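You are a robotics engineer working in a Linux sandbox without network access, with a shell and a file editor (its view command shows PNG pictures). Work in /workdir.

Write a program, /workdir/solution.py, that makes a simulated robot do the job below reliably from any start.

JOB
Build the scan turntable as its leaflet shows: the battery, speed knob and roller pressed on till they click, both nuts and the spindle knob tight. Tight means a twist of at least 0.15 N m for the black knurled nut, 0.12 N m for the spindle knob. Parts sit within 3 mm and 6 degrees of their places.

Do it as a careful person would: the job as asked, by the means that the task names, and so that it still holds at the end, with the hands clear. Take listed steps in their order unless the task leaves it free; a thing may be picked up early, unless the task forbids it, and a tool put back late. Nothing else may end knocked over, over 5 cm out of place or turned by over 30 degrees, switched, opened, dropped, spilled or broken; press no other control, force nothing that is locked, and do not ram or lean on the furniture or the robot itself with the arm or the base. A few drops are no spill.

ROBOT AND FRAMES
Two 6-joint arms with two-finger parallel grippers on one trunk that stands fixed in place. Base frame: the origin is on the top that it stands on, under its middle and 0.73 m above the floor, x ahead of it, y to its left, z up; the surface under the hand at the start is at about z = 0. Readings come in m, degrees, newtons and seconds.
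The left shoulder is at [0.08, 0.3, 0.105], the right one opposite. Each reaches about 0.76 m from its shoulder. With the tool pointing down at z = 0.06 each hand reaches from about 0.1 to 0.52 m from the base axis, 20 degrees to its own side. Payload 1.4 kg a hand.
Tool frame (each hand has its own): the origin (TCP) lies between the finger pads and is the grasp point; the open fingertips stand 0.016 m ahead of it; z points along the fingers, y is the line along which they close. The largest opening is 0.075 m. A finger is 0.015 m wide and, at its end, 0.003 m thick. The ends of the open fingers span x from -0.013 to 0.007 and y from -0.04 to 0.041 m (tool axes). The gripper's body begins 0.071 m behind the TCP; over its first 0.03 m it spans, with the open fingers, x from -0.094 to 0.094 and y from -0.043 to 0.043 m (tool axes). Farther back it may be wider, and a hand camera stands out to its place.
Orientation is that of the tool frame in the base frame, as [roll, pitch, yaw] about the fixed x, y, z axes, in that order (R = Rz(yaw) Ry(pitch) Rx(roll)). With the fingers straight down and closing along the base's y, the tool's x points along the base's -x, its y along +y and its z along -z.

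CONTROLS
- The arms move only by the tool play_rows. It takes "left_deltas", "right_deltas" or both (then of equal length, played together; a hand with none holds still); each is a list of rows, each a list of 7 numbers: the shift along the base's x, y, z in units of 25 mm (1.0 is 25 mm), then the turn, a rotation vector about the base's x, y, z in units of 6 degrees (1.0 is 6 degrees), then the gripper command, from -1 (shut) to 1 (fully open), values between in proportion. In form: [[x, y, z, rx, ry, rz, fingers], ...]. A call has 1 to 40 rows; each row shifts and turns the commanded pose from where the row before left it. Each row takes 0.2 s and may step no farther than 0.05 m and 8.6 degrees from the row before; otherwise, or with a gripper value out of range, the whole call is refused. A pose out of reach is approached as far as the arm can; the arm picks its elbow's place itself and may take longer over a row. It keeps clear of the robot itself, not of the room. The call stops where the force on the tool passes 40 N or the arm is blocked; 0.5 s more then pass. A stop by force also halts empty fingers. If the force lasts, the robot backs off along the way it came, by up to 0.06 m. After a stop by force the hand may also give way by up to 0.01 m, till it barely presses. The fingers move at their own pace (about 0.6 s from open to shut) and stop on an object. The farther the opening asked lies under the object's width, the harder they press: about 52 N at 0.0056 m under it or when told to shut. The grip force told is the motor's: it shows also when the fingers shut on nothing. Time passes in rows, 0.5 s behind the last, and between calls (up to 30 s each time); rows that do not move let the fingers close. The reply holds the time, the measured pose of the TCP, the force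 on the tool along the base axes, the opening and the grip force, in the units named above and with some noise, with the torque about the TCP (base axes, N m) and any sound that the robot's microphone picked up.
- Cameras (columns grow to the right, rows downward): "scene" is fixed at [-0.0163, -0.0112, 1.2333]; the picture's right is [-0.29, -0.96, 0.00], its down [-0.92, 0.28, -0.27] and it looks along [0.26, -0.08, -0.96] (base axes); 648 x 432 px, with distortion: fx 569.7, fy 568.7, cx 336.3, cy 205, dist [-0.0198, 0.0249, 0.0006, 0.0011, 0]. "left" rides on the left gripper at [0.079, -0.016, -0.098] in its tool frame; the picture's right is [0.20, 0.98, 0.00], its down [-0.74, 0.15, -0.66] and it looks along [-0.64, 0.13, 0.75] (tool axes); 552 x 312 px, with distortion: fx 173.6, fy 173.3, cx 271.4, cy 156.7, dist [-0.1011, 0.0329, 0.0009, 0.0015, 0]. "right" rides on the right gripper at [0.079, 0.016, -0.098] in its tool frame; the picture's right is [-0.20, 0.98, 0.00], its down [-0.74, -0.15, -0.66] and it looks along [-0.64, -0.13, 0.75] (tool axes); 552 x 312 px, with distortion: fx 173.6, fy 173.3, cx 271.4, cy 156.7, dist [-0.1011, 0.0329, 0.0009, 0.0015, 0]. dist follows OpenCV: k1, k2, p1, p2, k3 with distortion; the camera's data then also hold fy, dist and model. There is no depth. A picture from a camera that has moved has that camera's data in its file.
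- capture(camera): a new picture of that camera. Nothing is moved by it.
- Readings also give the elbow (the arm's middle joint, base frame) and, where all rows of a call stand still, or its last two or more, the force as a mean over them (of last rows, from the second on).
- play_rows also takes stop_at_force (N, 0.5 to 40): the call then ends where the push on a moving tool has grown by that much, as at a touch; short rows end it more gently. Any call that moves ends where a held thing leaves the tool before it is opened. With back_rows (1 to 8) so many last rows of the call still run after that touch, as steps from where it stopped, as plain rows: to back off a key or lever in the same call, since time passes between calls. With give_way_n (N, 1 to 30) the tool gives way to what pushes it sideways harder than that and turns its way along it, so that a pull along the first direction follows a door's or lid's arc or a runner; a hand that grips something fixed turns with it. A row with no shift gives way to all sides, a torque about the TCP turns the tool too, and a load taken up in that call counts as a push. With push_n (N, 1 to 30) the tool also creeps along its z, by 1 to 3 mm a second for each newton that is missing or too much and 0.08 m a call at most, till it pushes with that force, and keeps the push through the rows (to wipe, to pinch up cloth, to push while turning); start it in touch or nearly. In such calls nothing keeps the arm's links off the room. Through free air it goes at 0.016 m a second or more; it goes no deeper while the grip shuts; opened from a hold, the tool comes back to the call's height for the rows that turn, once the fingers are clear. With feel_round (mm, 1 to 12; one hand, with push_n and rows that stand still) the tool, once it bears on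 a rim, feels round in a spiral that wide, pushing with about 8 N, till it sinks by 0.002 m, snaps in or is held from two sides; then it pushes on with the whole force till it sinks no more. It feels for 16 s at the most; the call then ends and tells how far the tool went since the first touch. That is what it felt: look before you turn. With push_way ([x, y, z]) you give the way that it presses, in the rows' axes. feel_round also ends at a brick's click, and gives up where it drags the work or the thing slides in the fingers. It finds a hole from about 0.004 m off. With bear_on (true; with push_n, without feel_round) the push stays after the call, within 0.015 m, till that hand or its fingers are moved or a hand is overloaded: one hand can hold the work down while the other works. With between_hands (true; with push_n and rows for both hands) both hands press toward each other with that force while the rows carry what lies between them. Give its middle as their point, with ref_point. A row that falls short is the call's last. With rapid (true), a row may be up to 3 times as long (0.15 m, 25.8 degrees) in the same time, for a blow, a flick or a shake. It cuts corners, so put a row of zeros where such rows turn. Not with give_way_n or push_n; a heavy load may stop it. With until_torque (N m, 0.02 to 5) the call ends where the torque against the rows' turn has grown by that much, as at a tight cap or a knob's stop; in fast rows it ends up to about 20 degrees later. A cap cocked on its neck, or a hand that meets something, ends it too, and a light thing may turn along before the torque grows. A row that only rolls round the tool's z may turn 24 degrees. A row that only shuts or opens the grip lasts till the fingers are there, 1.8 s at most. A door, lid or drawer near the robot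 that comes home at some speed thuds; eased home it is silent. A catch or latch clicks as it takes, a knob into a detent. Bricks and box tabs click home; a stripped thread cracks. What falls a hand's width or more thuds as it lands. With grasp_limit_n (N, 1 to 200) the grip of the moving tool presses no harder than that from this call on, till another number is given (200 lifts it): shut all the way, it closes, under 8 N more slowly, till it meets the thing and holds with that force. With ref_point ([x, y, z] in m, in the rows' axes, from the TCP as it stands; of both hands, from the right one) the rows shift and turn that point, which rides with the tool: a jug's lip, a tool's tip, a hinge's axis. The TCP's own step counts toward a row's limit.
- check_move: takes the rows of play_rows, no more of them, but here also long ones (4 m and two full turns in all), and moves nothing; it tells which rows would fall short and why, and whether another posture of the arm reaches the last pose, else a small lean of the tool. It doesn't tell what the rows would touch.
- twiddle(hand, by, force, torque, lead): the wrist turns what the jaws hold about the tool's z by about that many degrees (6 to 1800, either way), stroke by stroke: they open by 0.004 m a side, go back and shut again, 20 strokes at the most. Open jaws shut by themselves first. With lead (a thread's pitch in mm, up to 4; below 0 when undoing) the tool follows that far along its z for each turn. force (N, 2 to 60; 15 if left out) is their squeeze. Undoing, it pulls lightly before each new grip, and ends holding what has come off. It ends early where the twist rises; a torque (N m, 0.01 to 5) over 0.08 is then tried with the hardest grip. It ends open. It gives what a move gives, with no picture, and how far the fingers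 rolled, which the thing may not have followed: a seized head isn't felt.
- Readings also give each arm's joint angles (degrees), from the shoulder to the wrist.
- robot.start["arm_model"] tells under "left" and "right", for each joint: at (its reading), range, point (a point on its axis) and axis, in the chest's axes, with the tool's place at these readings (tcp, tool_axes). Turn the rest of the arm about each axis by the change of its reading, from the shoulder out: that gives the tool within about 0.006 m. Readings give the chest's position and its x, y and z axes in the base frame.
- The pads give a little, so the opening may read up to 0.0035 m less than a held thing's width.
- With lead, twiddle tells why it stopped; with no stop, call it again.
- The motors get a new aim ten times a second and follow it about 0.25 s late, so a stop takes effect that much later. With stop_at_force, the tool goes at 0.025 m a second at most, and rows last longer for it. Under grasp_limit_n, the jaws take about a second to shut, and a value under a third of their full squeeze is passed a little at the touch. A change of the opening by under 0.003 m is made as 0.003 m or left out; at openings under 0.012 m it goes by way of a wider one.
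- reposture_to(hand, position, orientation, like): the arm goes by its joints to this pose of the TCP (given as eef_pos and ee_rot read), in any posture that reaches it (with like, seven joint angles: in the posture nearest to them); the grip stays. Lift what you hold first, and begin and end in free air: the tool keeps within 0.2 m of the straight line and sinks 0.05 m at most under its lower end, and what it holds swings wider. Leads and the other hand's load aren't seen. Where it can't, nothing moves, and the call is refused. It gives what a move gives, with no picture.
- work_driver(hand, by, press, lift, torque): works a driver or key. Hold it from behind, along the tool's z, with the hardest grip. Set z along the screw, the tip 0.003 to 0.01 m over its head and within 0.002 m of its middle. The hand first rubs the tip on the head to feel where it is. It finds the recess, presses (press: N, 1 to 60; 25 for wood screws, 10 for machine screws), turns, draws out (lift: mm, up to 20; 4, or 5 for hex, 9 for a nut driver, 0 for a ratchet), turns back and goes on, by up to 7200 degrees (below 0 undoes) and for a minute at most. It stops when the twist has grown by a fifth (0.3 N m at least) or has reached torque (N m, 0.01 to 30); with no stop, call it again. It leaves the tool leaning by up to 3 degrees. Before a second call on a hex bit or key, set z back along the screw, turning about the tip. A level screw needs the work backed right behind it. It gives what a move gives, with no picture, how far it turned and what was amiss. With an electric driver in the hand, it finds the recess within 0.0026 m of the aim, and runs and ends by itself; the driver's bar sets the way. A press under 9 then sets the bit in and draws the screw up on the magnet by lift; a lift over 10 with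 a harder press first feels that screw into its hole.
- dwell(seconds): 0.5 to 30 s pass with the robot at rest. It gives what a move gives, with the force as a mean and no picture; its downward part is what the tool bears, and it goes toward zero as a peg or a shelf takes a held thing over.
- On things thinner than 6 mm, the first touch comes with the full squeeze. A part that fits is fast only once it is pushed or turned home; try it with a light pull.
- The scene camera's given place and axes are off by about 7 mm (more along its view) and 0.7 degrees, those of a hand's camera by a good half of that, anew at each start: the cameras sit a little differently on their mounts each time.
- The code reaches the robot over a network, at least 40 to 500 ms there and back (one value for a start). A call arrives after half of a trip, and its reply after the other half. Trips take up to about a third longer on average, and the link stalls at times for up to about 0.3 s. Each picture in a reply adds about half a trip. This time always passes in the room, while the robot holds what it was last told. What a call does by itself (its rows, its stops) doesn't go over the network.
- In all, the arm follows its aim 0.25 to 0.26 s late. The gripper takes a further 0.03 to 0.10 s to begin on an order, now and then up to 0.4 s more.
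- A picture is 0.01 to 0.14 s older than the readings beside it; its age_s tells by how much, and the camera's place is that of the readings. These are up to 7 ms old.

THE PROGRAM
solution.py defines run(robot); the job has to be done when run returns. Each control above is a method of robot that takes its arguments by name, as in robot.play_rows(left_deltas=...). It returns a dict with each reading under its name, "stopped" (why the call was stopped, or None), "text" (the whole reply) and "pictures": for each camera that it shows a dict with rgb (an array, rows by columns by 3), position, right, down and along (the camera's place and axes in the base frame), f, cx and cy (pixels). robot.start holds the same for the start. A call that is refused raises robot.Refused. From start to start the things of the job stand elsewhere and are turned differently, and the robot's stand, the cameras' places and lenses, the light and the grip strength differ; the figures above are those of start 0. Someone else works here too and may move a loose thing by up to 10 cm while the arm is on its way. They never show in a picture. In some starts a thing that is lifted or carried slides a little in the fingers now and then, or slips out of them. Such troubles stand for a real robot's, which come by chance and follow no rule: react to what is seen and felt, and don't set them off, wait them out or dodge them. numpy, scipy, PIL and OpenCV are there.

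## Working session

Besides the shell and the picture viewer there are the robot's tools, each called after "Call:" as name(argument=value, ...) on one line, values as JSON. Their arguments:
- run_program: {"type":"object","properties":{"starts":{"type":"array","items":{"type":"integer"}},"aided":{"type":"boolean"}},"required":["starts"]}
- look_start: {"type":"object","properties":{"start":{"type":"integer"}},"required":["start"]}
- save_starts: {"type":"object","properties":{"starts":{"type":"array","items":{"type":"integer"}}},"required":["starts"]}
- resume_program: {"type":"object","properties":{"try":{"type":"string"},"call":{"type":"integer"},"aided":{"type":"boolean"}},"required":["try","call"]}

Start 0 reads:
time_s: 0.0
left_eef_pos: [0.3993, 0.2947, 0.1148]
left_ee_rot: [-179.4, -0.2, -179.8]
left_wrist_force: [-1.2, -0.5, -0.2]
left_ft_torque: [0.0, 0.0, 0.01]
left_opening: 0.075
left_grip_force: 0.0
left_joint angles: [0.5, 25.1, 0.0, 76.1, 78.9, 89.4, 0.7]
left_elbow: [0.1921, 0.2992, 0.3441]
right_eef_pos: [0.3982, -0.2948, 0.1221]
right_ee_rot: [179.3, -1.3, 179.8]
right_wrist_force: [-0.4, -0.1, 0.4]
right_ft_torque: [0.03, 0.0, 0.02]
right_opening: 0.075
right_grip_force: 0.1
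right_joint angles: [0.5, 26.0, 0.0, 73.4, 81.8, 89.3, 0.6]
right_elbow: [0.196, -0.299, 0.342]
chest position: [0.0, 0.0, 0.1051]
chest axes: [[1.0, 0.0, 0.0], [0.0, 1.0, 0.0], [0.0, 0.0, 1.0]]
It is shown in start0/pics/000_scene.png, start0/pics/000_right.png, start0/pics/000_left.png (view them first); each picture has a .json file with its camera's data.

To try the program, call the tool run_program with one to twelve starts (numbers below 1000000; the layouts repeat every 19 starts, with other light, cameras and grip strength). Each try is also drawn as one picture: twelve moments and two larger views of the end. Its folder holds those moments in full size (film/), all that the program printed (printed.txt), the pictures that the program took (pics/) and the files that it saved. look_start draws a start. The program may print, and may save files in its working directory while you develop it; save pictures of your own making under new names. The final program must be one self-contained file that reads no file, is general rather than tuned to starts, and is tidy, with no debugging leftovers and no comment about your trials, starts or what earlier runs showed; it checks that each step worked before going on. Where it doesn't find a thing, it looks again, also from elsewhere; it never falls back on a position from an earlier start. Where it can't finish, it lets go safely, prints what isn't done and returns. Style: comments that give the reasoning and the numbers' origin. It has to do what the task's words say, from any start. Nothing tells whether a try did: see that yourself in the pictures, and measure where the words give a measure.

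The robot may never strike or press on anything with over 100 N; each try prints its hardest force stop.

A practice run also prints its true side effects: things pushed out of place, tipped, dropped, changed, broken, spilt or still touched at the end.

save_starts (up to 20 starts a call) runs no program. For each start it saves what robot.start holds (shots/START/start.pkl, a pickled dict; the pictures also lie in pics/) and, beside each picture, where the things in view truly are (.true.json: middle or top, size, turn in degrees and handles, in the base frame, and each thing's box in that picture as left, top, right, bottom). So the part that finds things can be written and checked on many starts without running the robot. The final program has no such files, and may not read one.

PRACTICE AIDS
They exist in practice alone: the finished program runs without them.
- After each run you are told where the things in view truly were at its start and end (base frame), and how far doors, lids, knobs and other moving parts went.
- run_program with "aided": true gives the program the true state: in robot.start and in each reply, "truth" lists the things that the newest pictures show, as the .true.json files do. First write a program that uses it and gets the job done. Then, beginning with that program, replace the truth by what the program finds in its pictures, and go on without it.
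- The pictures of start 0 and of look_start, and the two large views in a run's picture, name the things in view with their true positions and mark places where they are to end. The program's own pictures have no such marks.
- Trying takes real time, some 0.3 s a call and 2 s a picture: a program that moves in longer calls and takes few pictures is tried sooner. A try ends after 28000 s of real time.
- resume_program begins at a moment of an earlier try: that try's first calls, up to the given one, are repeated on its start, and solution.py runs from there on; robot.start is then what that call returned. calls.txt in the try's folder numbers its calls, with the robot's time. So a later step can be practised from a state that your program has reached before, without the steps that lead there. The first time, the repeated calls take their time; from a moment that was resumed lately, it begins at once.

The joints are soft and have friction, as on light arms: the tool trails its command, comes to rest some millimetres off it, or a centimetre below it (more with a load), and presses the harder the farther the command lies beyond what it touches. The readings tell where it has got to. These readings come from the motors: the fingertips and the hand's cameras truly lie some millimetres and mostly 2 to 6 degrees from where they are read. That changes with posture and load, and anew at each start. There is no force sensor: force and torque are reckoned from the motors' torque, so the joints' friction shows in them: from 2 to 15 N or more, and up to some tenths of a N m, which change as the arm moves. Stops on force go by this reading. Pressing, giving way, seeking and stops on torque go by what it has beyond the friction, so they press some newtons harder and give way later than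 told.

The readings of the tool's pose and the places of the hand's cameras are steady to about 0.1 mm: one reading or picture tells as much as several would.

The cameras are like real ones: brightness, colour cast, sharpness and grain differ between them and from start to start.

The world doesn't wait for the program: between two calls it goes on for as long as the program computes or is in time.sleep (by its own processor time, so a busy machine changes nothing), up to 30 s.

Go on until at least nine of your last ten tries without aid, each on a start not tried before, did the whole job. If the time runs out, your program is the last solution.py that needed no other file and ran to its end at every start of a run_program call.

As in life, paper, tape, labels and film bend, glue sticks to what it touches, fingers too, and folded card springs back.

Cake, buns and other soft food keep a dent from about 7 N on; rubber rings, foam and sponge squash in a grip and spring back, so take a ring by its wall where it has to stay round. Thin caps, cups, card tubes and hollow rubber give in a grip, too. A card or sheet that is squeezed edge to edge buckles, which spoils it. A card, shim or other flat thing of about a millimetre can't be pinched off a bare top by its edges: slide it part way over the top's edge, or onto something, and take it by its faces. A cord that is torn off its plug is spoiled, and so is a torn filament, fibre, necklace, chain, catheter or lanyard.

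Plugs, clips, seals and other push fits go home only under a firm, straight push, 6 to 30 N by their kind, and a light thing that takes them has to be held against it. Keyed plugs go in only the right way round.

```bash
cd /workdir; ls -laR . | head -50; cat start0/pics/*.json; nproc; free -g; python3 -c "import cv2, scipy, numpy; print(cv2.__version__, scipy.__version__, numpy.__version__)"; pip list 2>/dev/null
```

```text
.:
total 16
drwxr-xr-x  4 agent agent 4096 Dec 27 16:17 .
drwxr-xr-x 22 root  root  4096 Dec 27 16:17 ..
drwxr-xr-x  2 agent agent 4096 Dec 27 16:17 pics
drwxr-xr-x  3 agent agent 4096 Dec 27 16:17 start0

./pics:
total 8
drwxr-xr-x 2 agent agent 4096 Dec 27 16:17 .
drwxr-xr-x 4 agent agent 4096 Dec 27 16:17 ..

./start0:
total 12
drwxr-xr-x 3 agent agent 4096 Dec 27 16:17 .
drwxr-xr-x 4 agent agent 4096 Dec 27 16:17 ..
drwxr-xr-x 2 agent agent 4096 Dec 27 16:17 pics

./start0/pics:
total 980
drwxr-xr-x 2 agent agent   4096 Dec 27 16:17 .
drwxr-xr-x 3 agent agent   4096 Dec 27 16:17 ..
-rw-r--r-- 1 agent agent    277 Jan  1  1970 000_left.json
-rw-r--r-- 1 agent agent 242374 Jan  1  1970 000_left.png
-rw-r--r-- 1 agent agent    275 Jan  1  1970 000_right.json
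-rw-r--r-- 1 agent agent 251643 Jan  1  1970 000_right.png
-rw-r--r-- 1 agent agent    278 Jan  1  1970 000_scene.json
-rw-r--r-- 1 agent agent 479511 Jan  1  1970 000_scene.png
{"position": [0.3218, 0.2789, 0.2145], "right": [-0.2056, 0.9785, -0.0104], "down": [0.7401, 0.1624, 0.6525], "along": [0.6403, 0.1264, -0.7577], "f": 173.6, "cx": 271.4, "cy": 156.7, "fy": 173.3, "dist": [-0.1011, 0.0329, 0.0009, 0.0015, 0], "model": "radial", "age_s": 0.037}{"position": [0.3208, -0.2795, 0.222], "right": [0.2068, 0.9784, 0.0066], "down": [0.7524, -0.1633, 0.6381], "along": [0.6254, -0.127, -0.7699], "f": 173.6, "cx": 271.4, "cy": 156.7, "fy": 173.3, "dist": [-0.1011, 0.0329, 0.0009, 0.0015, 0], "model": "radial", "age_s": 0.03}{"position": [-0.0163, -0.0112, 1.2333], "right": [-0.2897, -0.9571, 0.0], "down": [-0.9205, 0.2787, -0.274], "along": [0.2623, -0.0794, -0.9617], "f": 569.7, "cx": 336.3, "cy": 205.0, "fy": 568.7, "dist": [-0.0198, 0.0249, 0.0006, 0.0011, 0], "model": "radial", "age_s": 0.089}2
               total        used        free      shared  buff/cache   available
Mem:               3           0           3           0           0           3
Swap:              0           0           0
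4.12.0 1.16.1 2.3.5
```

View /workdir/start0/pics/000_scene.png

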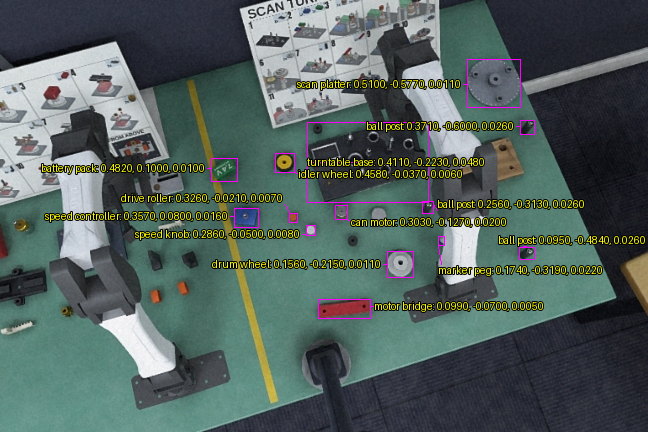

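View /workdir/start0/pics/000_right.png

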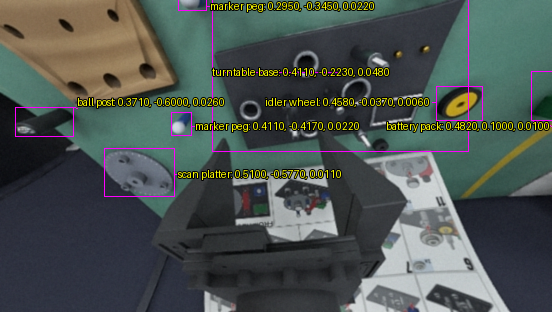

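View /workdir/start0/pics/000_left.png

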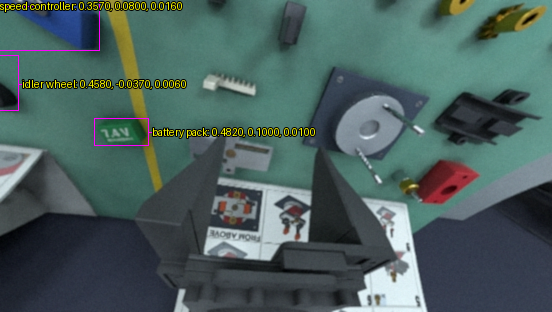

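Call:
save_starts(starts=[0,1,2,3,4,5,6,7,8,9,10,11,12,13,14,15,16,17,18])

```text
shots/0: start.pkl, pics/000_scene.true.json, pics/000_right.true.json, pics/000_left.true.json
shots/1: start.pkl, pics/000_scene.true.json, pics/000_right.true.json, pics/000_left.true.json
shots/2: start.pkl, pics/000_scene.true.json, pics/000_right.true.json, pics/000_left.true.json
shots/3: start.pkl, pics/000_scene.true.json, pics/000_right.true.json, pics/000_left.true.json
shots/4: start.pkl, pics/000_scene.true.json, pics/000_right.true.json, pics/000_left.true.json
shots/5: start.pkl, pics/000_scene.true.json, pics/000_right.true.json, pics/000_left.true.json
shots/6: start.pkl, pics/000_scene.true.json, pics/000_right.true.json, pics/000_left.true.json
shots/7: start.pkl, pics/000_scene.true.json, pics/000_right.true.json, pics/000_left.true.json
shots/8: start.pkl, pics/000_scene.true.json, pics/000_right.true.json, pics/000_left.true.json
shots/9: start.pkl, pics/000_scene.true.json, pics/000_right.true.json, pics/000_left.true.json
shots/10: start.pkl, pics/000_scene.true.json, pics/000_right.true.json, pics/000_left.true.json
shots/11: start.pkl, pics/000_scene.true.json, pics/000_right.true.json, pics/000_left.true.json
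shots/12: start.pkl, pics/000_scene.true.json, pics/000_right.true.json, pics/000_left.true.json
shots/13: start.pkl, pics/000_scene.true.json, pics/000_right.true.json, pics/000_left.true.json
shots/14: start.pkl, pics/000_scene.true.json, pics/000_right.true.json, pics/000_left.true.json
shots/15: start.pkl, pics/000_scene.true.json, pics/000_right.true.json, pics/000_left.true.json
shots/16: start.pkl, pics/000_scene.true.json, pics/000_right.true.json, pics/000_left.true.json
shots/17: start.pkl, pics/000_scene.true.json, pics/000_right.true.json, pics/000_left.true.json
shots/18: start.pkl, pics/000_scene.true.json, pics/000_right.true.json, pics/000_left.true.json
```

```bash
cd /workdir; ls -R shots/0; cat shots/0/pics/000_scene.true.json; echo; cat shots/0/pics/000_right.true.json; python3 -c "
import pickle
s=pickle.load(open('shots/0/start.pkl','rb'))
for k,v in s.items():
    if k=='pictures':
        for c,p in v.items(): print(c,{a:(b if a!='rgb' else b.shape) for a,b in p.items()})
    else: print(k,repr(v))
"
```

```text
shots/0:
pics
start.pkl

shots/0/pics:
000_left.json
000_left.png
000_left.true.json
000_right.json
000_right.png
000_right.true.json
000_scene.json
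000_scene.png
000_scene.true.json
{"time_s": 0.0, "things": [{"name": "turntable base", "centre": [0.411, -0.223, 0.048], "size": [0.25, 0.14, 0.097], "yaw": -89.0, "tilt": 0, "foot_top_z": [0.0, 0.097], "box": [307, 122, 428, 202]}, {"name": "speed controller", "centre": [0.357, 0.08, 0.016], "size": [0.046, 0.036, 0.031], "yaw": 65.0, "tilt": 0, "foot_top_z": [0.0, 0.031], "box": [234, 208, 258, 227]}, {"name": "can motor", "centre": [0.303, -0.127, 0.02], "size": [0.026, 0.026, 0.039], "yaw": 64.0, "tilt": 0, "foot_top_z": [0.0, 0.039], "box": [335, 205, 347, 219]}, {"name": "idler wheel", "centre": [0.458, -0.037, 0.006], "size": [0.044, 0.044, 0.012], "yaw": 33.0, "tilt": 0, "foot_top_z": [0.0, 0.012], "box": [275, 153, 294, 172]}, {"name": "drum wheel", "centre": [0.156, -0.215, 0.011], "size": [0.056, 0.056, 0.022], "yaw": -170.0, "tilt": 0, "foot_top_z": [0.0, 0.022], "box": [387, 251, 413, 277]}, {"name": "ball post", "centre": [0.256, -0.313, 0.026], "size": [0.018, 0.018, 0.052], "yaw": -135.0, "tilt": 0, "foot_top_z": [0.0, 0.052], "box": [422, 201, 433, 213]}, {"name": "ball post", "centre": [0.371, -0.6, 0.026], "size": [0.018, 0.018, 0.052], "yaw": -52.0, "tilt": 0, "foot_top_z": [0.0, 0.052], "box": [520, 120, 534, 134]}, {"name": "ball post", "centre": [0.095, -0.484, 0.026], "size": [0.018, 0.018, 0.052], "yaw": -30.0, "tilt": 0, "foot_top_z": [0.0, 0.052], "box": [519, 247, 534, 259]}, {"name": "motor bridge", "centre": [0.099, -0.07, 0.005], "size": [0.026, 0.11, 0.01], "yaw": 170.0, "tilt": 0, "foot_top_z": [0.0, 0.01], "box": [318, 299, 370, 318]}, {"name": "scan platter", "centre": [0.51, -0.577, 0.011], "size": [0.128, 0.128, 0.022], "yaw": 52.0, "tilt": 0, "foot_top_z": [0.0, 0.022], "box": [467, 59, 520, 107]}, {"name": "marker peg", "centre": [0.174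, -0.319, 0.022], "size": [0.016, 0.016, 0.044], "yaw": -54.0, "tilt": 0, "foot_top_z": [0.0, 0.045], "box": [438, 236, 444, 245]}, {"name": "marker peg", "centre": [0.411, -0.417, 0.022], "size": [0.016, 0.016, 0.044], "yaw": 166.0, "tilt": 0, "foot_top_z": [0.0, 0.045]}, {"name": "marker peg", "centre": [0.295, -0.345, 0.022], "size": [0.016, 0.016, 0.044], "yaw": -113.0, "tilt": 0, "foot_top_z": [0.0, 0.045]}, {"name": "battery pack", "centre": [0.482, 0.1, 0.01], "size": [0.052, 0.03, 0.02], "yaw": 107.0, "tilt": 0, "foot_top_z": [0.0, 0.02], "box": [211, 158, 237, 181]}, {"name": "speed knob", "centre": [0.286, -0.05, 0.008], "size": [0.02, 0.02, 0.015], "yaw": 57.0, "tilt": 0, "foot_top_z": [0.0, 0.015], "box": [306, 225, 315, 235]}, {"name": "drive roller", "centre": [0.326, -0.021, 0.007], "size": [0.016, 0.016, 0.013], "yaw": -130.0, "tilt": 0, "foot_top_z": [0.0, 0.013], "box": [289, 213, 297, 222]}]}
{"time_s": 0.0, "things": [{"name": "turntable base", "centre": [0.411, -0.223, 0.048], "size": [0.25, 0.14, 0.097], "yaw": -89.0, "tilt": 0, "foot_top_z": [0.0, 0.097], "box": [212, -5, 468, 151]}, {"name": "speed controller", "centre": [0.357, 0.08, 0.016], "size": [0.046, 0.036, 0.031], "yaw": 65.0, "tilt": 0, "foot_top_z": [0.0, 0.031]}, {"name": "can motor", "centre": [0.303, -0.127, 0.02], "size": [0.026, 0.026, 0.039], "yaw": 64.0, "tilt": 0, "foot_top_z": [0.0, 0.039]}, {"name": "idler wheel", "centre": [0.458, -0.037, 0.006], "size": [0.044, 0.044, 0.012], "yaw": 33.0, "tilt": 0, "foot_top_z": [0.0, 0.012], "box": [436, 86, 482, 120]}, {"name": "drum wheel", "centre": [0.156, -0.215, 0.011], "size": [0.056, 0.056, 0.022], "yaw": -170.0, "tilt": 0, "foot_top_z": [0.0, 0.022]}, {"name": "ball post", "centre": [0.256, -0.313, 0.026], "size": [0.018, 0.018, 0.052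], "yaw": -135.0, "tilt": 0, "foot_top_z": [0.0, 0.052]}, {"name": "ball post", "centre": [0.371, -0.6, 0.026], "size": [0.018, 0.018, 0.052], "yaw": -52.0, "tilt": 0, "foot_top_z": [0.0, 0.052], "box": [15, 107, 73, 136]}, {"name": "ball post", "centre": [0.095, -0.484, 0.026], "size": [0.018, 0.018, 0.052], "yaw": -30.0, "tilt": 0, "foot_top_z": [0.0, 0.052]}, {"name": "motor bridge", "centre": [0.099, -0.07, 0.005], "size": [0.026, 0.11, 0.01], "yaw": 170.0, "tilt": 0, "foot_top_z": [0.0, 0.01]}, {"name": "scan platter", "centre": [0.51, -0.577, 0.011], "size": [0.128, 0.128, 0.022], "yaw": 52.0, "tilt": 0, "foot_top_z": [0.0, 0.022], "box": [104, 148, 174, 196]}, {"name": "marker peg", "centre": [0.174, -0.319, 0.022], "size": [0.016, 0.016, 0.044], "yaw": -54.0, "tilt": 0, "foot_top_z": [0.0, 0.045]}, {"name": "marker peg", "centre": [0.411, -0.417, 0.022], "size": [0.016, 0.016, 0.044], "yaw": 166.0, "tilt": 0, "foot_top_z": [0.0, 0.045], "box": [171, 112, 191, 135]}, {"name": "marker peg", "centre": [0.295, -0.345, 0.022], "size": [0.016, 0.016, 0.044], "yaw": -113.0, "tilt": 0, "foot_top_z": [0.0, 0.045], "box": [178, -16, 206, 10]}, {"name": "battery pack", "centre": [0.482, 0.1, 0.01], "size": [0.052, 0.03, 0.02], "yaw": 107.0, "tilt": 0, "foot_top_z": [0.0, 0.02], "box": [531, 71, 636, 120]}, {"name": "speed knob", "centre": [0.286, -0.05, 0.008], "size": [0.02, 0.02, 0.015], "yaw": 57.0, "tilt": 0, "foot_top_z": [0.0, 0.015]}, {"name": "drive roller", "centre": [0.326, -0.021, 0.007], "size": [0.016, 0.016, 0.013], "yaw": -130.0, "tilt": 0, "foot_top_z": [0.0, 0.013]}]}stopped None
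text 'time_s: 0.0\nleft_eef_pos: [0.3993, 0.2947, 0.1148]\nleft_ee_rot: [-179.4, -0.2, -179.8]\nleft_wrist_force: [-1.2, -0.5, -0.2]\nleft_ft_torque: [0.0, 0.0, 0.01]\nleft_opening: 0.075\nleft_grip_force: 0.0\nleft_joint angles: [0.5, 25.1, 0.0, 76.1, 78.9, 89.4, 0.7]\nleft_elbow: [0.1921, 0.2992, 0.3441]\nright_eef_pos: [0.3982, -0.2948, 0.1221]\nright_ee_rot: [179.3, -1.3, 179.8]\nright_wrist_force: [-0.4, -0.1, 0.4]\nright_ft_torque: [0.03, 0.0, 0.02]\nright_opening: 0.075\nright_grip_force: 0.1\nright_joint angles: [0.5, 26.0, 0.0, 73.4, 81.8, 89.3, 0.6]\nright_elbow: [0.196, -0.299, 0.342]\nchest position: [0.0, 0.0, 0.1051]\nchest axes: [[1.0, 0.0, 0.0], [0.0, 1.0, 0.0], [0.0, 0.0, 1.0]]'
time_s 0.0
left_eef_pos [0.3993, 0.2947, 0.1148]
left_ee_rot [-179.4, -0.2, -179.8]
left_wrist_force [-1.2, -0.5, -0.2]
left_ft_torque [0.0, 0.0, 0.01]
left_opening 0.075
left_grip_force 0.0
left_joint angles [0.5, 25.1, 0.0, 76.1, 78.9, 89.4, 0.7]
left_elbow [0.1921, 0.2992, 0.3441]
right_eef_pos [0.3982, -0.2948, 0.1221]
right_ee_rot [179.3, -1.3, 179.8]
right_wrist_force [-0.4, -0.1, 0.4]
right_ft_torque [0.03, 0.0, 0.02]
right_opening 0.075
right_grip_force 0.1
right_joint angles [0.5, 26.0, 0.0, 73.4, 81.8, 89.3, 0.6]
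right_elbow [0.196, -0.299, 0.342]
chest position [0.0, 0.0, 0.1051]
chest axes [[1.0, 0.0, 0.0], [0.0, 1.0, 0.0], [0.0, 0.0, 1.0]]
scene {'position': array([-0.0163, -0.0112,  1.2333]), 'right': array([-0.2897, -0.9571,  0.    ]), 'down': array([-0.9205,  0.2787, -0.274 ]), 'along': array([ 0.2623, -0.0794, -0.9617]), 'f': 569.7, 'cx': 336.3, 'cy': 205.0, 'fy': 568.7, 'dist': array([-0.0198,  0.0249,  0.0006,  0.0011,  0.    ]), 'model': 'radial', 'age_s': 0.089, 'rgb': (432, 648, 3)}
right {'position': array([ 0.3208, -0.2795,  0.222 ]), 'right': array([0.2068, 0.9784, 0.0066]), 'down': array([ 0.7524, -0.1633,  0.6381]), 'along': array([ 0.6254, -0.127 , -0.7699]), 'f': 173.6, 'cx': 271.4, 'cy': 156.7, 'fy': 173.3, 'dist': array([-0.1011,  0.0329,  0.0009,  0.0015,  0.    ]), 'model': 'radial', 'age_s': 0.03, 'rgb': (312, 552, 3)}
left {'position': array([0.3218, 0.2789, 0.2145]), 'right': array([-0.2056,  0.9785, -0.0104]), 'down': array([0.7401, 0.1624, 0.6525]), 'along': array([ 0.6403,  0.1264, -0.7577]), 'f': 173.6, 'cx': 271.4, 'cy': 156.7, 'fy': 173.3, 'dist': array([-0.1011,  0.0329,  0.0009,  0.0015,  0.    ]), 'model': 'radial', 'age_s': 0.037, 'rgb': (312, 552, 3)}
arm_model {'left': {'at': [0.49, 25.14, 0.0, 76.15, 78.88, 89.38, 0.68], 'range': [[-148.0, 173.0], [-88.0, 118.0], [0.0, 0.0], [2.0, 175.0], [-88.0, 88.0], [2.0, 178.0], [-118.0, 118.0]], 'point': [[0.06, 0.3, -0.0409], [0.08, 0.2998, 0.0], [0.08, 0.2998, 0.0], [0.1922, 0.2988, 0.239], [0.4442, 0.2967, 0.2499], [0.4834, 0.2964, 0.1758], [0.4438, 0.2963, 0.1406]], 'axis': [[0.0, 0.0, -1.0], [0.0085, 1.0, 0.0], [0.0, 0.0, 0.0], [0.0085, 1.0, 0.0], [0.0085, 1.0, 0.0], [1.0, -0.0085, -0.003], [0.0031, 0.0108, 0.9999]], 'slides': [False, False, False, False, False, False, False], 'tcp': [0.3994, 0.2948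, 0.0097], 'tool_axes': [[-1.0, -0.0034, 0.0032], [-0.0034, 0.9999, -0.0108], [-0.0031, -0.0108, -0.9999]]}, 'right': {'at': [0.46, 26.04, 0.0, 73.39, 81.84, 89.32, 0.64], 'range': [[-148.0, 173.0], [-88.0, 118.0], [0.0, 0.0], [2.0, 175.0], [-88.0, 88.0], [2.0, 178.0], [-118.0, 118.0]], 'point': [[0.06, -0.3, -0.0409], [0.08, -0.2998, 0.0], [0.08, -0.2998, 0.0], [0.1959, -0.2989, 0.2372], [0.4474, -0.2968, 0.2563], [0.4852, -0.2965, 0.1815], [0.445, -0.2965, 0.1471]], 'axis': [[0.0, 0.0, 1.0], [-0.0081, 1.0, 0.0], [0.0, 0.0, 0.0], [-0.0081, 1.0, 0.0], [-0.0081, 1.0, 0.0], [-0.9997, -0.0081, 0.022], [-0.0221, 0.0117, -0.9997]], 'slides': [False, False, False, False, False, False, False], 'tcp': [0.3981, -0.2948, 0.0171], 'tool_axes': [[-0.9998, 0.0031, 0.0221], [0.0033, 0.9999, 0.0116], [-0.0221, 0.0117, -0.9997]]}}
```

```bash
cd /workdir; mkdir -p v; python3 -c "
from PIL import Image
for s in [0,1,2,3]:
    im=Image.open(f'shots/{s}/pics/000_scene.png'); im.resize((im.width*2,im.height*2),Image.LANCZOS).save(f'v/s{s}.png')
"
```

```text
(no output)
```

View /workdir/v/s0.png

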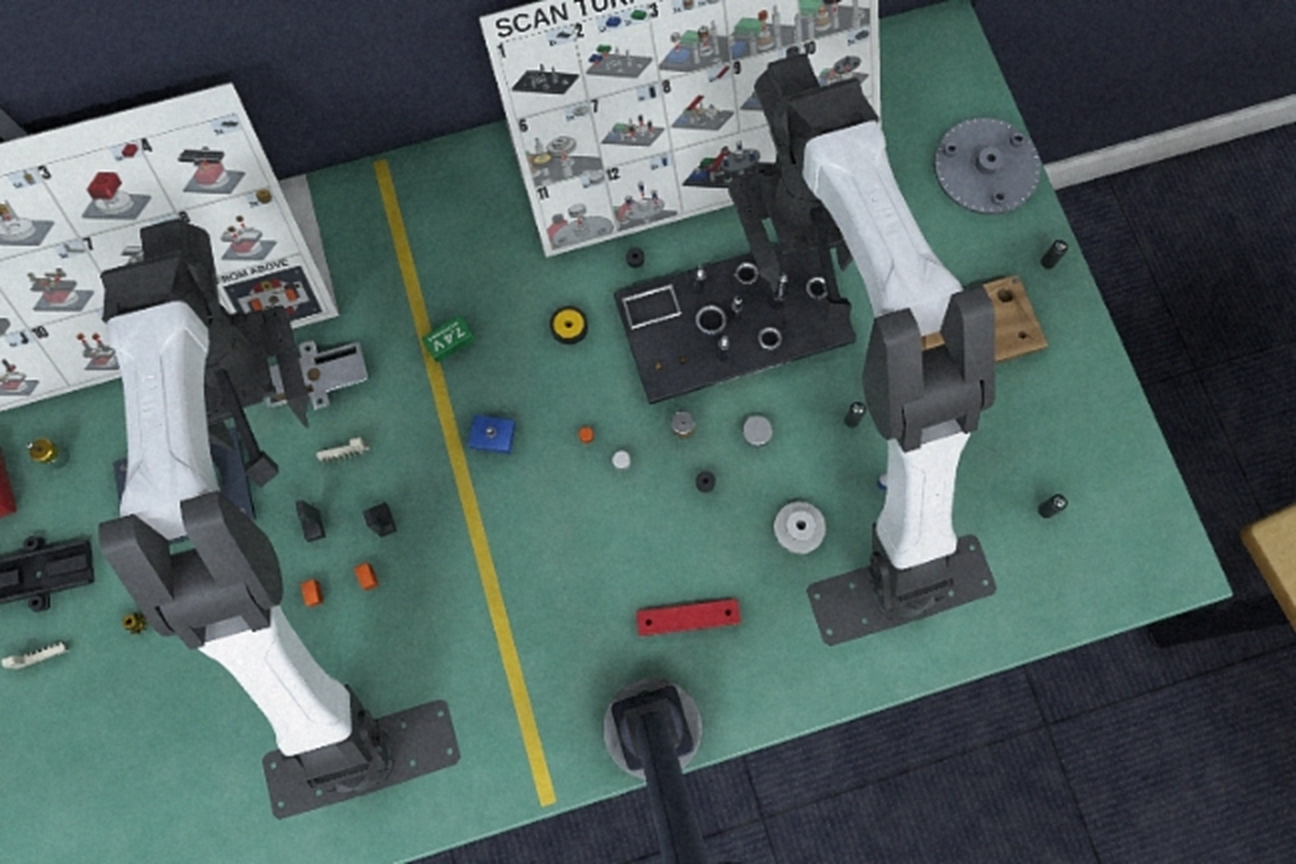

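View /workdir/v/s1.png

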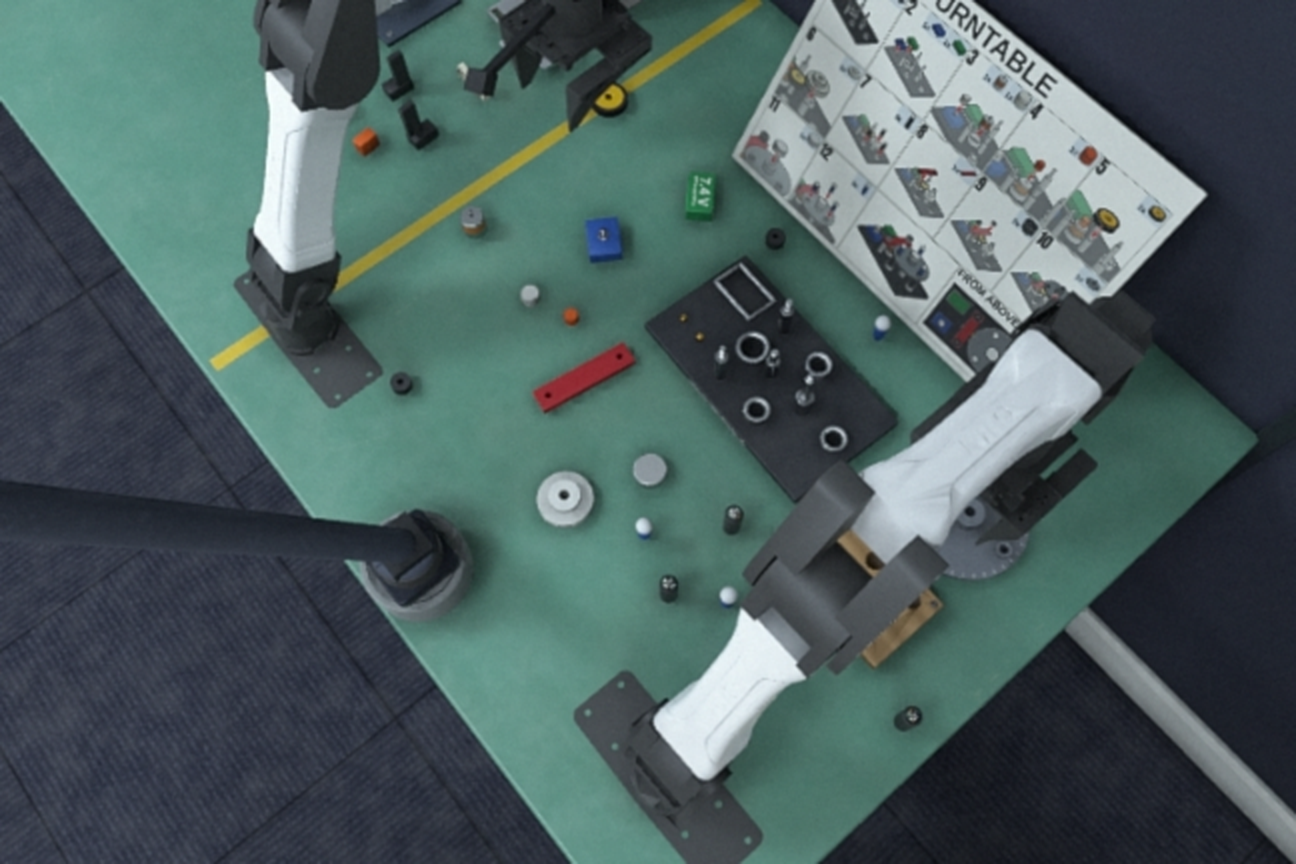

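View /workdir/v/s2.png

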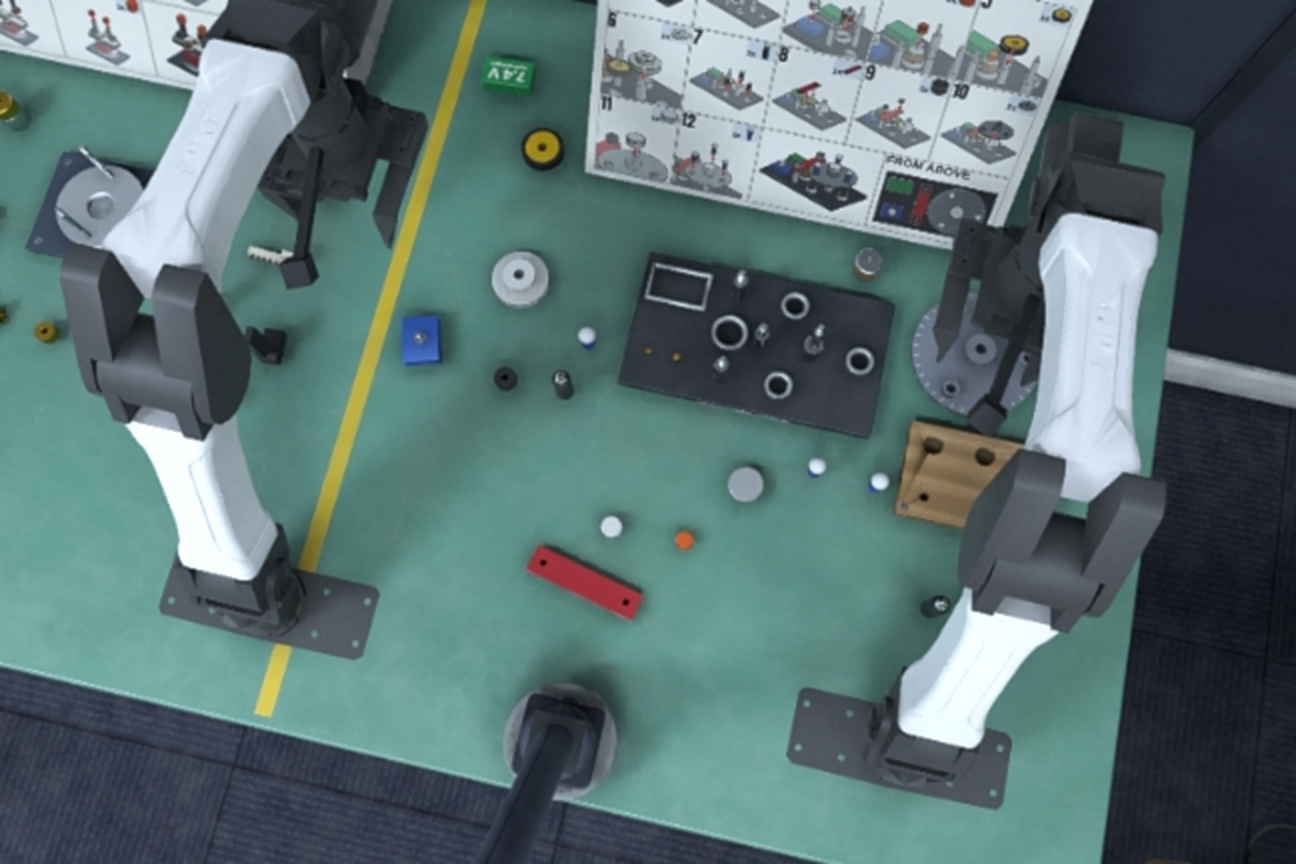

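```bash
cd /workdir; python3 -c "
import json,pickle
import numpy as np
for s in range(19):
    t=json.load(open(f'shots/{s}/pics/000_scene.true.json'))['things']
    st=pickle.load(open(f'shots/{s}/start.pkl','rb'))
    print('--',s, st['pictures']['scene']['position'], st['pictures']['scene']['f'], st['pictures']['scene']['rgb'].shape, st['pictures']['right']['f'],st['pictures']['right']['rgb'].shape, st['right_eef_pos'], st['left_eef_pos'], st['arm_model']['right']['point'][0], st['chest position'])
    print('   ', '; '.join(f\"{x['name'].split()[0][:4]}{x['name'].split()[1][:4]} {x['centre'][0]:.2f},{x['centre'][1]:.2f} {x['yaw']:.0f}\" + (' T%s'%x['tilt'] if x['tilt'] else '') for x in t))
"
python3 -c "
from PIL import Image
ims=[Image.open(f'/workdir/shots/{s}/pics/000_scene.png') for s in range(3,19)]
for k in range(3):
    sub=ims[k*6:k*6+6]
    W=Image.new('RGB',(648*2,432*3))
    for i,im in enumerate(sub): W.paste(im,((i%2)*648,(i//2)*432))
    W.save(f'/workdir/v/m{k}.png')
"
```

```text
-- 0 [-0.0163 -0.0112  1.2333] 569.7 (432, 648, 3) 173.6 (312, 552, 3) [0.3982, -0.2948, 0.1221] [0.3993, 0.2947, 0.1148] [0.06, -0.3, -0.0409] [0.0, 0.0, 0.1051]
    turnbase 0.41,-0.22 -89; speecont 0.36,0.08 65; canmoto 0.30,-0.13 64; idlewhee 0.46,-0.04 33; drumwhee 0.16,-0.21 -170; ballpost 0.26,-0.31 -135; ballpost 0.37,-0.60 -52; ballpost 0.10,-0.48 -30; motobrid 0.10,-0.07 170; scanplat 0.51,-0.58 52; markpeg 0.17,-0.32 -54; markpeg 0.41,-0.42 166; markpeg 0.29,-0.34 -113; battpack 0.48,0.10 107; speeknob 0.29,-0.05 57; drivroll 0.33,-0.02 -130
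-- 1 [ 0.02   -0.3537  1.0496] 547.5 (432, 648, 3) 173.6 (312, 552, 3) [0.3987, -0.2947, 0.1207] [0.3975, 0.2942, 0.1156] [0.06, -0.3, -0.0409] [0.0, -0.0, 0.1049]
    turnbase 0.40,-0.06 -93; speecont 0.37,0.17 -123; canmoto 0.27,0.28 -177; idlewhee 0.49,0.32 -9; drumwhee 0.15,-0.03 179; ballpost 0.26,-0.16 161; ballpost 0.17,-0.17 39; ballpost 0.26,-0.41 -108; motobrid 0.25,0.06 -99; scanplat 0.45,-0.30 -89; markpeg 0.19,-0.11 -154; markpeg 0.52,-0.10 -133; markpeg 0.21,-0.22 -118; battpack 0.49,0.15 -135; speeknob 0.27,0.17 -125; drivroll 0.28,0.12 -73
-- 2 [ 0.0496 -0.0762  1.1121] 589.6 (432, 648, 3) 173.6 (312, 552, 3) [0.3982, -0.2948, 0.1207] [0.3975, 0.2947, 0.1159] [0.06, -0.3, -0.0409] [-0.0001, -0.0001, 0.1051]
    turnbase 0.41,-0.10 -90; speecont 0.34,0.23 17; canmoto 0.51,-0.18 -131; idlewhee 0.56,0.16 -167; drumwhee 0.42,0.15 -90; ballpost 0.32,0.08 -107; ballpost 0.19,-0.31 132; motobrid 0.14,0.01 -13; scanplat 0.45,-0.31 -85; markpeg 0.29,-0.23 -22; markpeg 0.37,0.07 81; markpeg 0.29,-0.17 53; battpack 0.64,0.22 94; speeknob 0.20,0.00 -26; drivroll 0.20,-0.07 -123; blacknur 0.32,0.14 177
-- 3 [-0.0672 -0.0963  1.0756] 564.0 (432, 648, 3) 173.6 (312, 552, 3) [0.3987, -0.2956, 0.1206] [0.3966, 0.2949, 0.1155] [0.06, -0.3, -0.0409] [-0.0, -0.0001, 0.105]
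    turnbase 0.35,-0.08 -92; speecont 0.10,-0.04 -68; canmoto 0.19,0.02 -149; idlewhee 0.44,0.18 63; drumwhee 0.19,0.22 169; ballpost 0.16,-0.40 99; ballpost 0.24,0.01 56; ballpost 0.23,-0.20 -5; motobrid 0.46,0.27 -48; scanplat 0.41,-0.38 -87; markpeg 0.41,-0.24 -24; markpeg 0.27,-0.45 -73; battpack 0.33,0.13 -161; speeknob 0.17,-0.20 -141; drivroll 0.13,0.16 87; blacknur 0.27,0.07 -20
-- 4 [ 0.0062 -0.0283  1.1507] 514.8 (432, 648, 3) 173.6 (312, 552, 3) [0.3947, -0.2952, 0.1271] [0.3993, 0.2942, 0.1104] [0.06, -0.3, -0.0409] [-0.0, -0.0001, 0.105]
    turnbase 0.41,-0.04 -90; speecont 0.30,0.29 103; canmoto 0.30,-0.15 -147; idlewhee 0.54,0.24 -38; drumwhee 0.38,0.13 12; ballpost 0.47,-0.35 89; ballpost 0.14,-0.30 163; motobrid 0.15,0.05 -70; scanplat 0.59,-0.34 91; markpeg 0.27,-0.07 -26; markpeg 0.47,-0.39 132; markpeg 0.25,0.06 55; battpack 0.44,0.29 -19; speeknob 0.46,0.14 121; drivroll 0.23,0.20 142; blacknur 0.50,-0.12 -15
-- 5 [ 0.1162 -0.2334  1.0252] 482.7 (432, 648, 3) 173.6 (312, 552, 3) [0.4001, -0.2947, 0.1206] [0.3988, 0.295, 0.1156] [0.06, -0.3, -0.0409] [0.0, -0.0001, 0.105]
    turnbase 0.41,-0.04 -90; speecont 0.14,0.09 -122; canmoto 0.56,0.26 62; idlewhee 0.11,0.18 120; drumwhee 0.47,0.30 84; ballpost 0.50,-0.35 107; ballpost 0.13,-0.16 23; ballpost 0.29,-0.41 -159; motobrid 0.43,0.14 104; scanplat 0.45,-0.26 0; markpeg 0.19,-0.11 37; markpeg 0.38,-0.41 -42; battpack 0.32,0.33 18; speeknob 0.13,-0.01 86; drivroll 0.24,-0.11 139; blacknur 0.29,-0.12 -160
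-- 6 [-0.0517 -0.0164  1.0192] 589.6 (432, 648, 3) 173.6 (312, 552, 3) [0.3987, -0.2951, 0.1212] [0.3978, 0.295, 0.1154] [0.06, -0.3, -0.0409] [0.0, 0.0001, 0.105]
    turnbase 0.40,0.00 88; speecont 0.44,0.40 6; canmoto 0.15,0.26 60; idlewhee 0.55,0.30 159; drumwhee 0.29,0.20 113; ballpost 0.24,-0.30 -13; ballpost 0.10,-0.10 -116; ballpost 0.44,-0.32 -159; motobrid 0.43,0.26 109; scanplat 0.45,-0.21 -89; markpeg 0.51,-0.09 46; markpeg 0.32,-0.34 68; markpeg 0.28,-0.10 -125; battpack 0.24,0.07 -23; speeknob 0.33,0.34 68; drivroll 0.20,-0.05 -143
-- 7 [-0.0114  0.1428  1.0029] 440.6 (432, 648, 3) 173.6 (312, 552, 3) [0.3981, -0.2943, 0.1202] [0.3985, 0.2944, 0.1155] [0.06, -0.3, -0.0409] [-0.0001, -0.0001, 0.105]
    turnbase 0.41,-0.06 -74; speecont 0.23,0.14 -118; canmoto 0.15,0.18 -154; idlewhee 0.56,0.25 146; drumwhee 0.47,0.17 -75; ballpost 0.22,-0.10 97; ballpost 0.40,-0.42 155; ballpost 0.38,-0.26 178; motobrid 0.30,0.30 149; scanplat 0.47,-0.28 -90; markpeg 0.47,-0.37 -177; markpeg 0.18,-0.35 -140; markpeg 0.26,-0.24 -49; battpack 0.31,0.21 3; speeknob 0.19,-0.04 -47; drivroll 0.20,0.21 137
-- 8 [-0.2817 -0.0583  1.412 ] 589.6 (432, 648, 3) 173.6 (312, 552, 3) [0.3991, -0.2944, 0.1204] [0.3969, 0.2954, 0.1227] [0.06, -0.3, -0.0409] [-0.0002, 0.0, 0.1048]
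    turnbase 0.44,-0.07 -90; speecont 0.33,0.17 8; canmoto 0.30,0.30 13; idlewhee 0.48,0.26 -87; drumwhee 0.41,0.12 40; ballpost 0.27,-0.45 -42; ballpost 0.15,-0.25 -76; ballpost 0.31,-0.04 -175; motobrid 0.13,-0.11 -177; scanplat 0.44,-0.27 -88; markpeg 0.26,-0.06 -170; markpeg 0.23,-0.21 -110; markpeg 0.31,-0.19 95; battpack 0.30,0.24 3; speeknob 0.25,0.12 179; drivroll 0.24,-0.02 -75
-- 9 [0.0096 0.1642 1.0758] 446.5 (432, 648, 3) 173.6 (312, 552, 3) [0.4001, -0.2951, 0.1202] [0.398, 0.2944, 0.1076] [0.06, -0.3, -0.0409] [-0.0001, -0.0, 0.1051]
    turnbase 0.40,0.00 -85; speecont 0.21,-0.05 179; canmoto 0.50,-0.22 121; idlewhee 0.55,0.24 -143; drumwhee 0.39,0.26 -90; ballpost 0.41,-0.39 79; ballpost 0.43,-0.26 2; ballpost 0.21,-0.30 22; motobrid 0.24,0.26 72; scanplat 0.55,-0.35 158; markpeg 0.39,-0.17 114; markpeg 0.22,-0.23 169; markpeg 0.26,-0.37 -64; battpack 0.18,0.04 94; speeknob 0.49,0.25 72; drivroll 0.14,0.12 48
-- 10 [ 0.0091 -0.071   1.1781] 559.4 (432, 648, 3) 173.6 (312, 552, 3) [0.3984, -0.2948, 0.1205] [0.3967, 0.2952, 0.115] [0.06, -0.3, -0.0409] [-0.0, 0.0, 0.1052]
    turnbase 0.41,-0.10 -90; speecont 0.61,0.21 68; canmoto 0.45,0.08 118; idlewhee 0.38,0.17 105; drumwhee 0.09,0.11 -166; ballpost 0.28,-0.12 -21; ballpost 0.14,-0.29 -128; ballpost 0.45,-0.26 160; motobrid 0.51,0.30 99; scanplat 0.52,-0.40 11; markpeg 0.28,-0.17 -60; markpeg 0.25,-0.04 -36; battpack 0.32,0.08 55; speeknob 0.14,-0.20 11; drivroll 0.26,-0.21 113; blacknur 0.26,0.22 -78
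-- 11 [0.0477 0.0321 1.1863] 452.1 (432, 648, 3) 173.6 (312, 552, 3) [0.4006, -0.2953, 0.1203] [0.3972, 0.2947, 0.1151] [0.06, -0.3, -0.0409] [0.0, 0.0, 0.105]
    turnbase 0.41,-0.04 -90; speecont 0.43,0.16 -93; canmoto 0.36,0.20 146; idlewhee 0.52,0.32 29; drumwhee 0.39,0.33 -58; ballpost 0.31,-0.41 8; ballpost 0.21,-0.34 118; ballpost 0.19,-0.29 11; motobrid 0.10,0.08 176; scanplat 0.48,-0.35 -69; markpeg 0.50,-0.15 -179; markpeg 0.14,-0.22 45; markpeg 0.51,-0.20 -42; battpack 0.27,0.28 -86; speeknob 0.12,-0.04 -55; drivroll 0.23,0.05 -14
-- 12 [-0.0391 -0.0557  1.0684] 534.8 (432, 648, 3) 173.6 (312, 552, 3) [0.3946, -0.295, 0.1268] [0.3933, 0.2945, 0.1247] [0.06, -0.3, -0.0409] [0.0001, -0.0001, 0.1051]
    turnbase 0.40,-0.01 -88; speecont 0.49,0.32 72; canmoto 0.27,-0.02 1; idlewhee 0.40,0.41 79; drumwhee 0.17,0.07 -25; ballpost 0.20,-0.26 163; ballpost 0.22,-0.09 -120; ballpost 0.16,-0.20 -11; motobrid 0.27,0.34 155; scanplat 0.47,-0.23 -90; markpeg 0.18,-0.16 115; markpeg 0.23,-0.01 -87; markpeg 0.33,-0.35 169; battpack 0.41,0.27 82; speeknob 0.26,0.22 -170; drivroll 0.29,-0.09 44
-- 13 [ 0.0488 -0.2828  1.0592] 433.6 (432, 648, 3) 173.6 (312, 552, 3) [0.3983, -0.2949, 0.121] [0.3982, 0.2947, 0.116] [0.06, -0.3, -0.0409] [-0.0001, 0.0, 0.105]
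    turnbase 0.38,-0.06 -98; speecont 0.16,0.00 -24; canmoto 0.44,0.14 108; idlewhee 0.35,0.21 -22; drumwhee 0.20,0.23 107; ballpost 0.14,-0.37 157; ballpost 0.26,-0.45 153; ballpost 0.20,-0.09 -101; motobrid 0.51,0.22 -94; scanplat 0.40,-0.34 -5; markpeg 0.48,-0.45 -2; markpeg 0.09,-0.03 -102; markpeg 0.26,-0.08 -63; battpack 0.20,0.10 81; speeknob 0.24,0.04 139; drivroll 0.23,-0.21 -8
-- 14 [ 0.0786 -0.1094  1.1594] 526.6 (432, 648, 3) 173.6 (312, 552, 3) [0.3984, -0.2956, 0.1206] [0.3982, 0.2945, 0.1157] [0.06, -0.3, -0.0409] [-0.0, 0.0002, 0.1052]
    turnbase 0.41,-0.04 -90; speecont 0.52,0.28 5; canmoto 0.26,0.06 53; idlewhee 0.60,0.22 152; drumwhee 0.19,-0.02 -154; ballpost 0.29,-0.05 -135; ballpost 0.52,-0.01 77; ballpost 0.33,-0.41 117; motobrid 0.39,0.24 72; scanplat 0.55,-0.37 28; markpeg 0.14,-0.17 -117; markpeg 0.34,-0.27 27 T62; markpeg 0.51,-0.11 -106; battpack 0.35,0.13 174; speeknob 0.41,0.15 -130; drivroll 0.27,0.16 107
-- 15 [-0.0719  0.1061  1.4529] 589.6 (432, 648, 3) 173.6 (312, 552, 3) [0.3979, -0.2951, 0.1214] [0.3983, 0.2951, 0.1158] [0.06, -0.3, -0.0409] [0.0001, -0.0, 0.1049]
    turnbase 0.41,-0.24 -90; speecont 0.15,-0.09 -20; canmoto 0.25,-0.08 64; idlewhee 0.60,0.04 176; drumwhee 0.27,0.10 -154; ballpost 0.28,-0.16 64; ballpost 0.55,-0.53 80; ballpost 0.51,-0.34 100; motobrid 0.44,-0.01 -148; scanplat 0.45,-0.52 -95; markpeg 0.17,-0.49 -35; battpack 0.23,-0.24 106; speeknob 0.28,-0.27 110; drivroll 0.14,-0.28 166; blacknur 0.51,-0.26 73; blacknur 0.25,-0.31 -106
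-- 16 [-0.3062  0.4099  0.7662] 589.6 (432, 648, 3) 173.6 (312, 552, 3) [0.3984, -0.2953, 0.1208] [0.3987, 0.2943, 0.1159] [0.06, -0.3, -0.0409] [-0.0002, 0.0, 0.1049]
    turnbase 0.44,-0.14 -94; speecont 0.16,-0.29 134; canmoto 0.46,0.03 36; idlewhee 0.42,0.18 1; drumwhee 0.30,0.00 -93; ballpost 0.28,-0.19 39; motobrid 0.51,0.15 -176; scanplat 0.46,-0.38 -85; markpeg 0.36,-0.51 176; markpeg 0.33,-0.26 19; markpeg 0.15,-0.23 147; battpack 0.22,-0.09 121; speeknob 0.11,-0.19 59; drivroll 0.39,0.11 100; blacknur 0.31,0.11 -17; blacknur 0.23,-0.42 126
-- 17 [-0.1092  0.1548  1.3934] 589.6 (432, 648, 3) 173.6 (312, 552, 3) [0.3996, -0.2946, 0.1258] [0.3973, 0.2945, 0.1095] [0.06, -0.3, -0.0409] [0.0001, -0.0001, 0.1052]
    turnbase 0.41,-0.15 -90; speecont 0.31,0.11 73; canmoto 0.49,0.07 13; idlewhee 0.24,0.05 179; drumwhee 0.28,-0.14 -24; ballpost 0.51,-0.06 32; ballpost 0.23,-0.45 -156; ballpost 0.25,-0.27 -17; motobrid 0.40,0.17 -50; scanplat 0.45,-0.40 -93; markpeg 0.26,-0.21 82; markpeg 0.18,-0.17 -138; battpack 0.54,0.20 -38; speeknob 0.14,-0.24 -20; drivroll 0.20,-0.27 -54; blacknur 0.37,0.01 -48
-- 18 [0.0492 0.0697 1.0936] 586.6 (432, 648, 3) 173.6 (312, 552, 3) [0.3979, -0.2949, 0.1208] [0.3986, 0.2948, 0.1156] [0.06, -0.3, -0.0409] [0.0001, -0.0, 0.1051]
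    turnbase 0.40,-0.06 -94; speecont 0.20,0.16 -113; canmoto 0.46,0.20 64; idlewhee 0.32,0.30 33; drumwhee 0.34,0.14 -115; ballpost 0.23,-0.14 109; ballpost 0.25,-0.30 -124; ballpost 0.14,-0.27 54; motobrid 0.52,0.31 -166; scanplat 0.49,-0.36 88; markpeg 0.17,0.04 30; markpeg 0.27,0.01 74; markpeg 0.32,-0.40 79; battpack 0.12,0.12 169; speeknob 0.42,0.11 175; drivroll 0.21,0.03 -103
```

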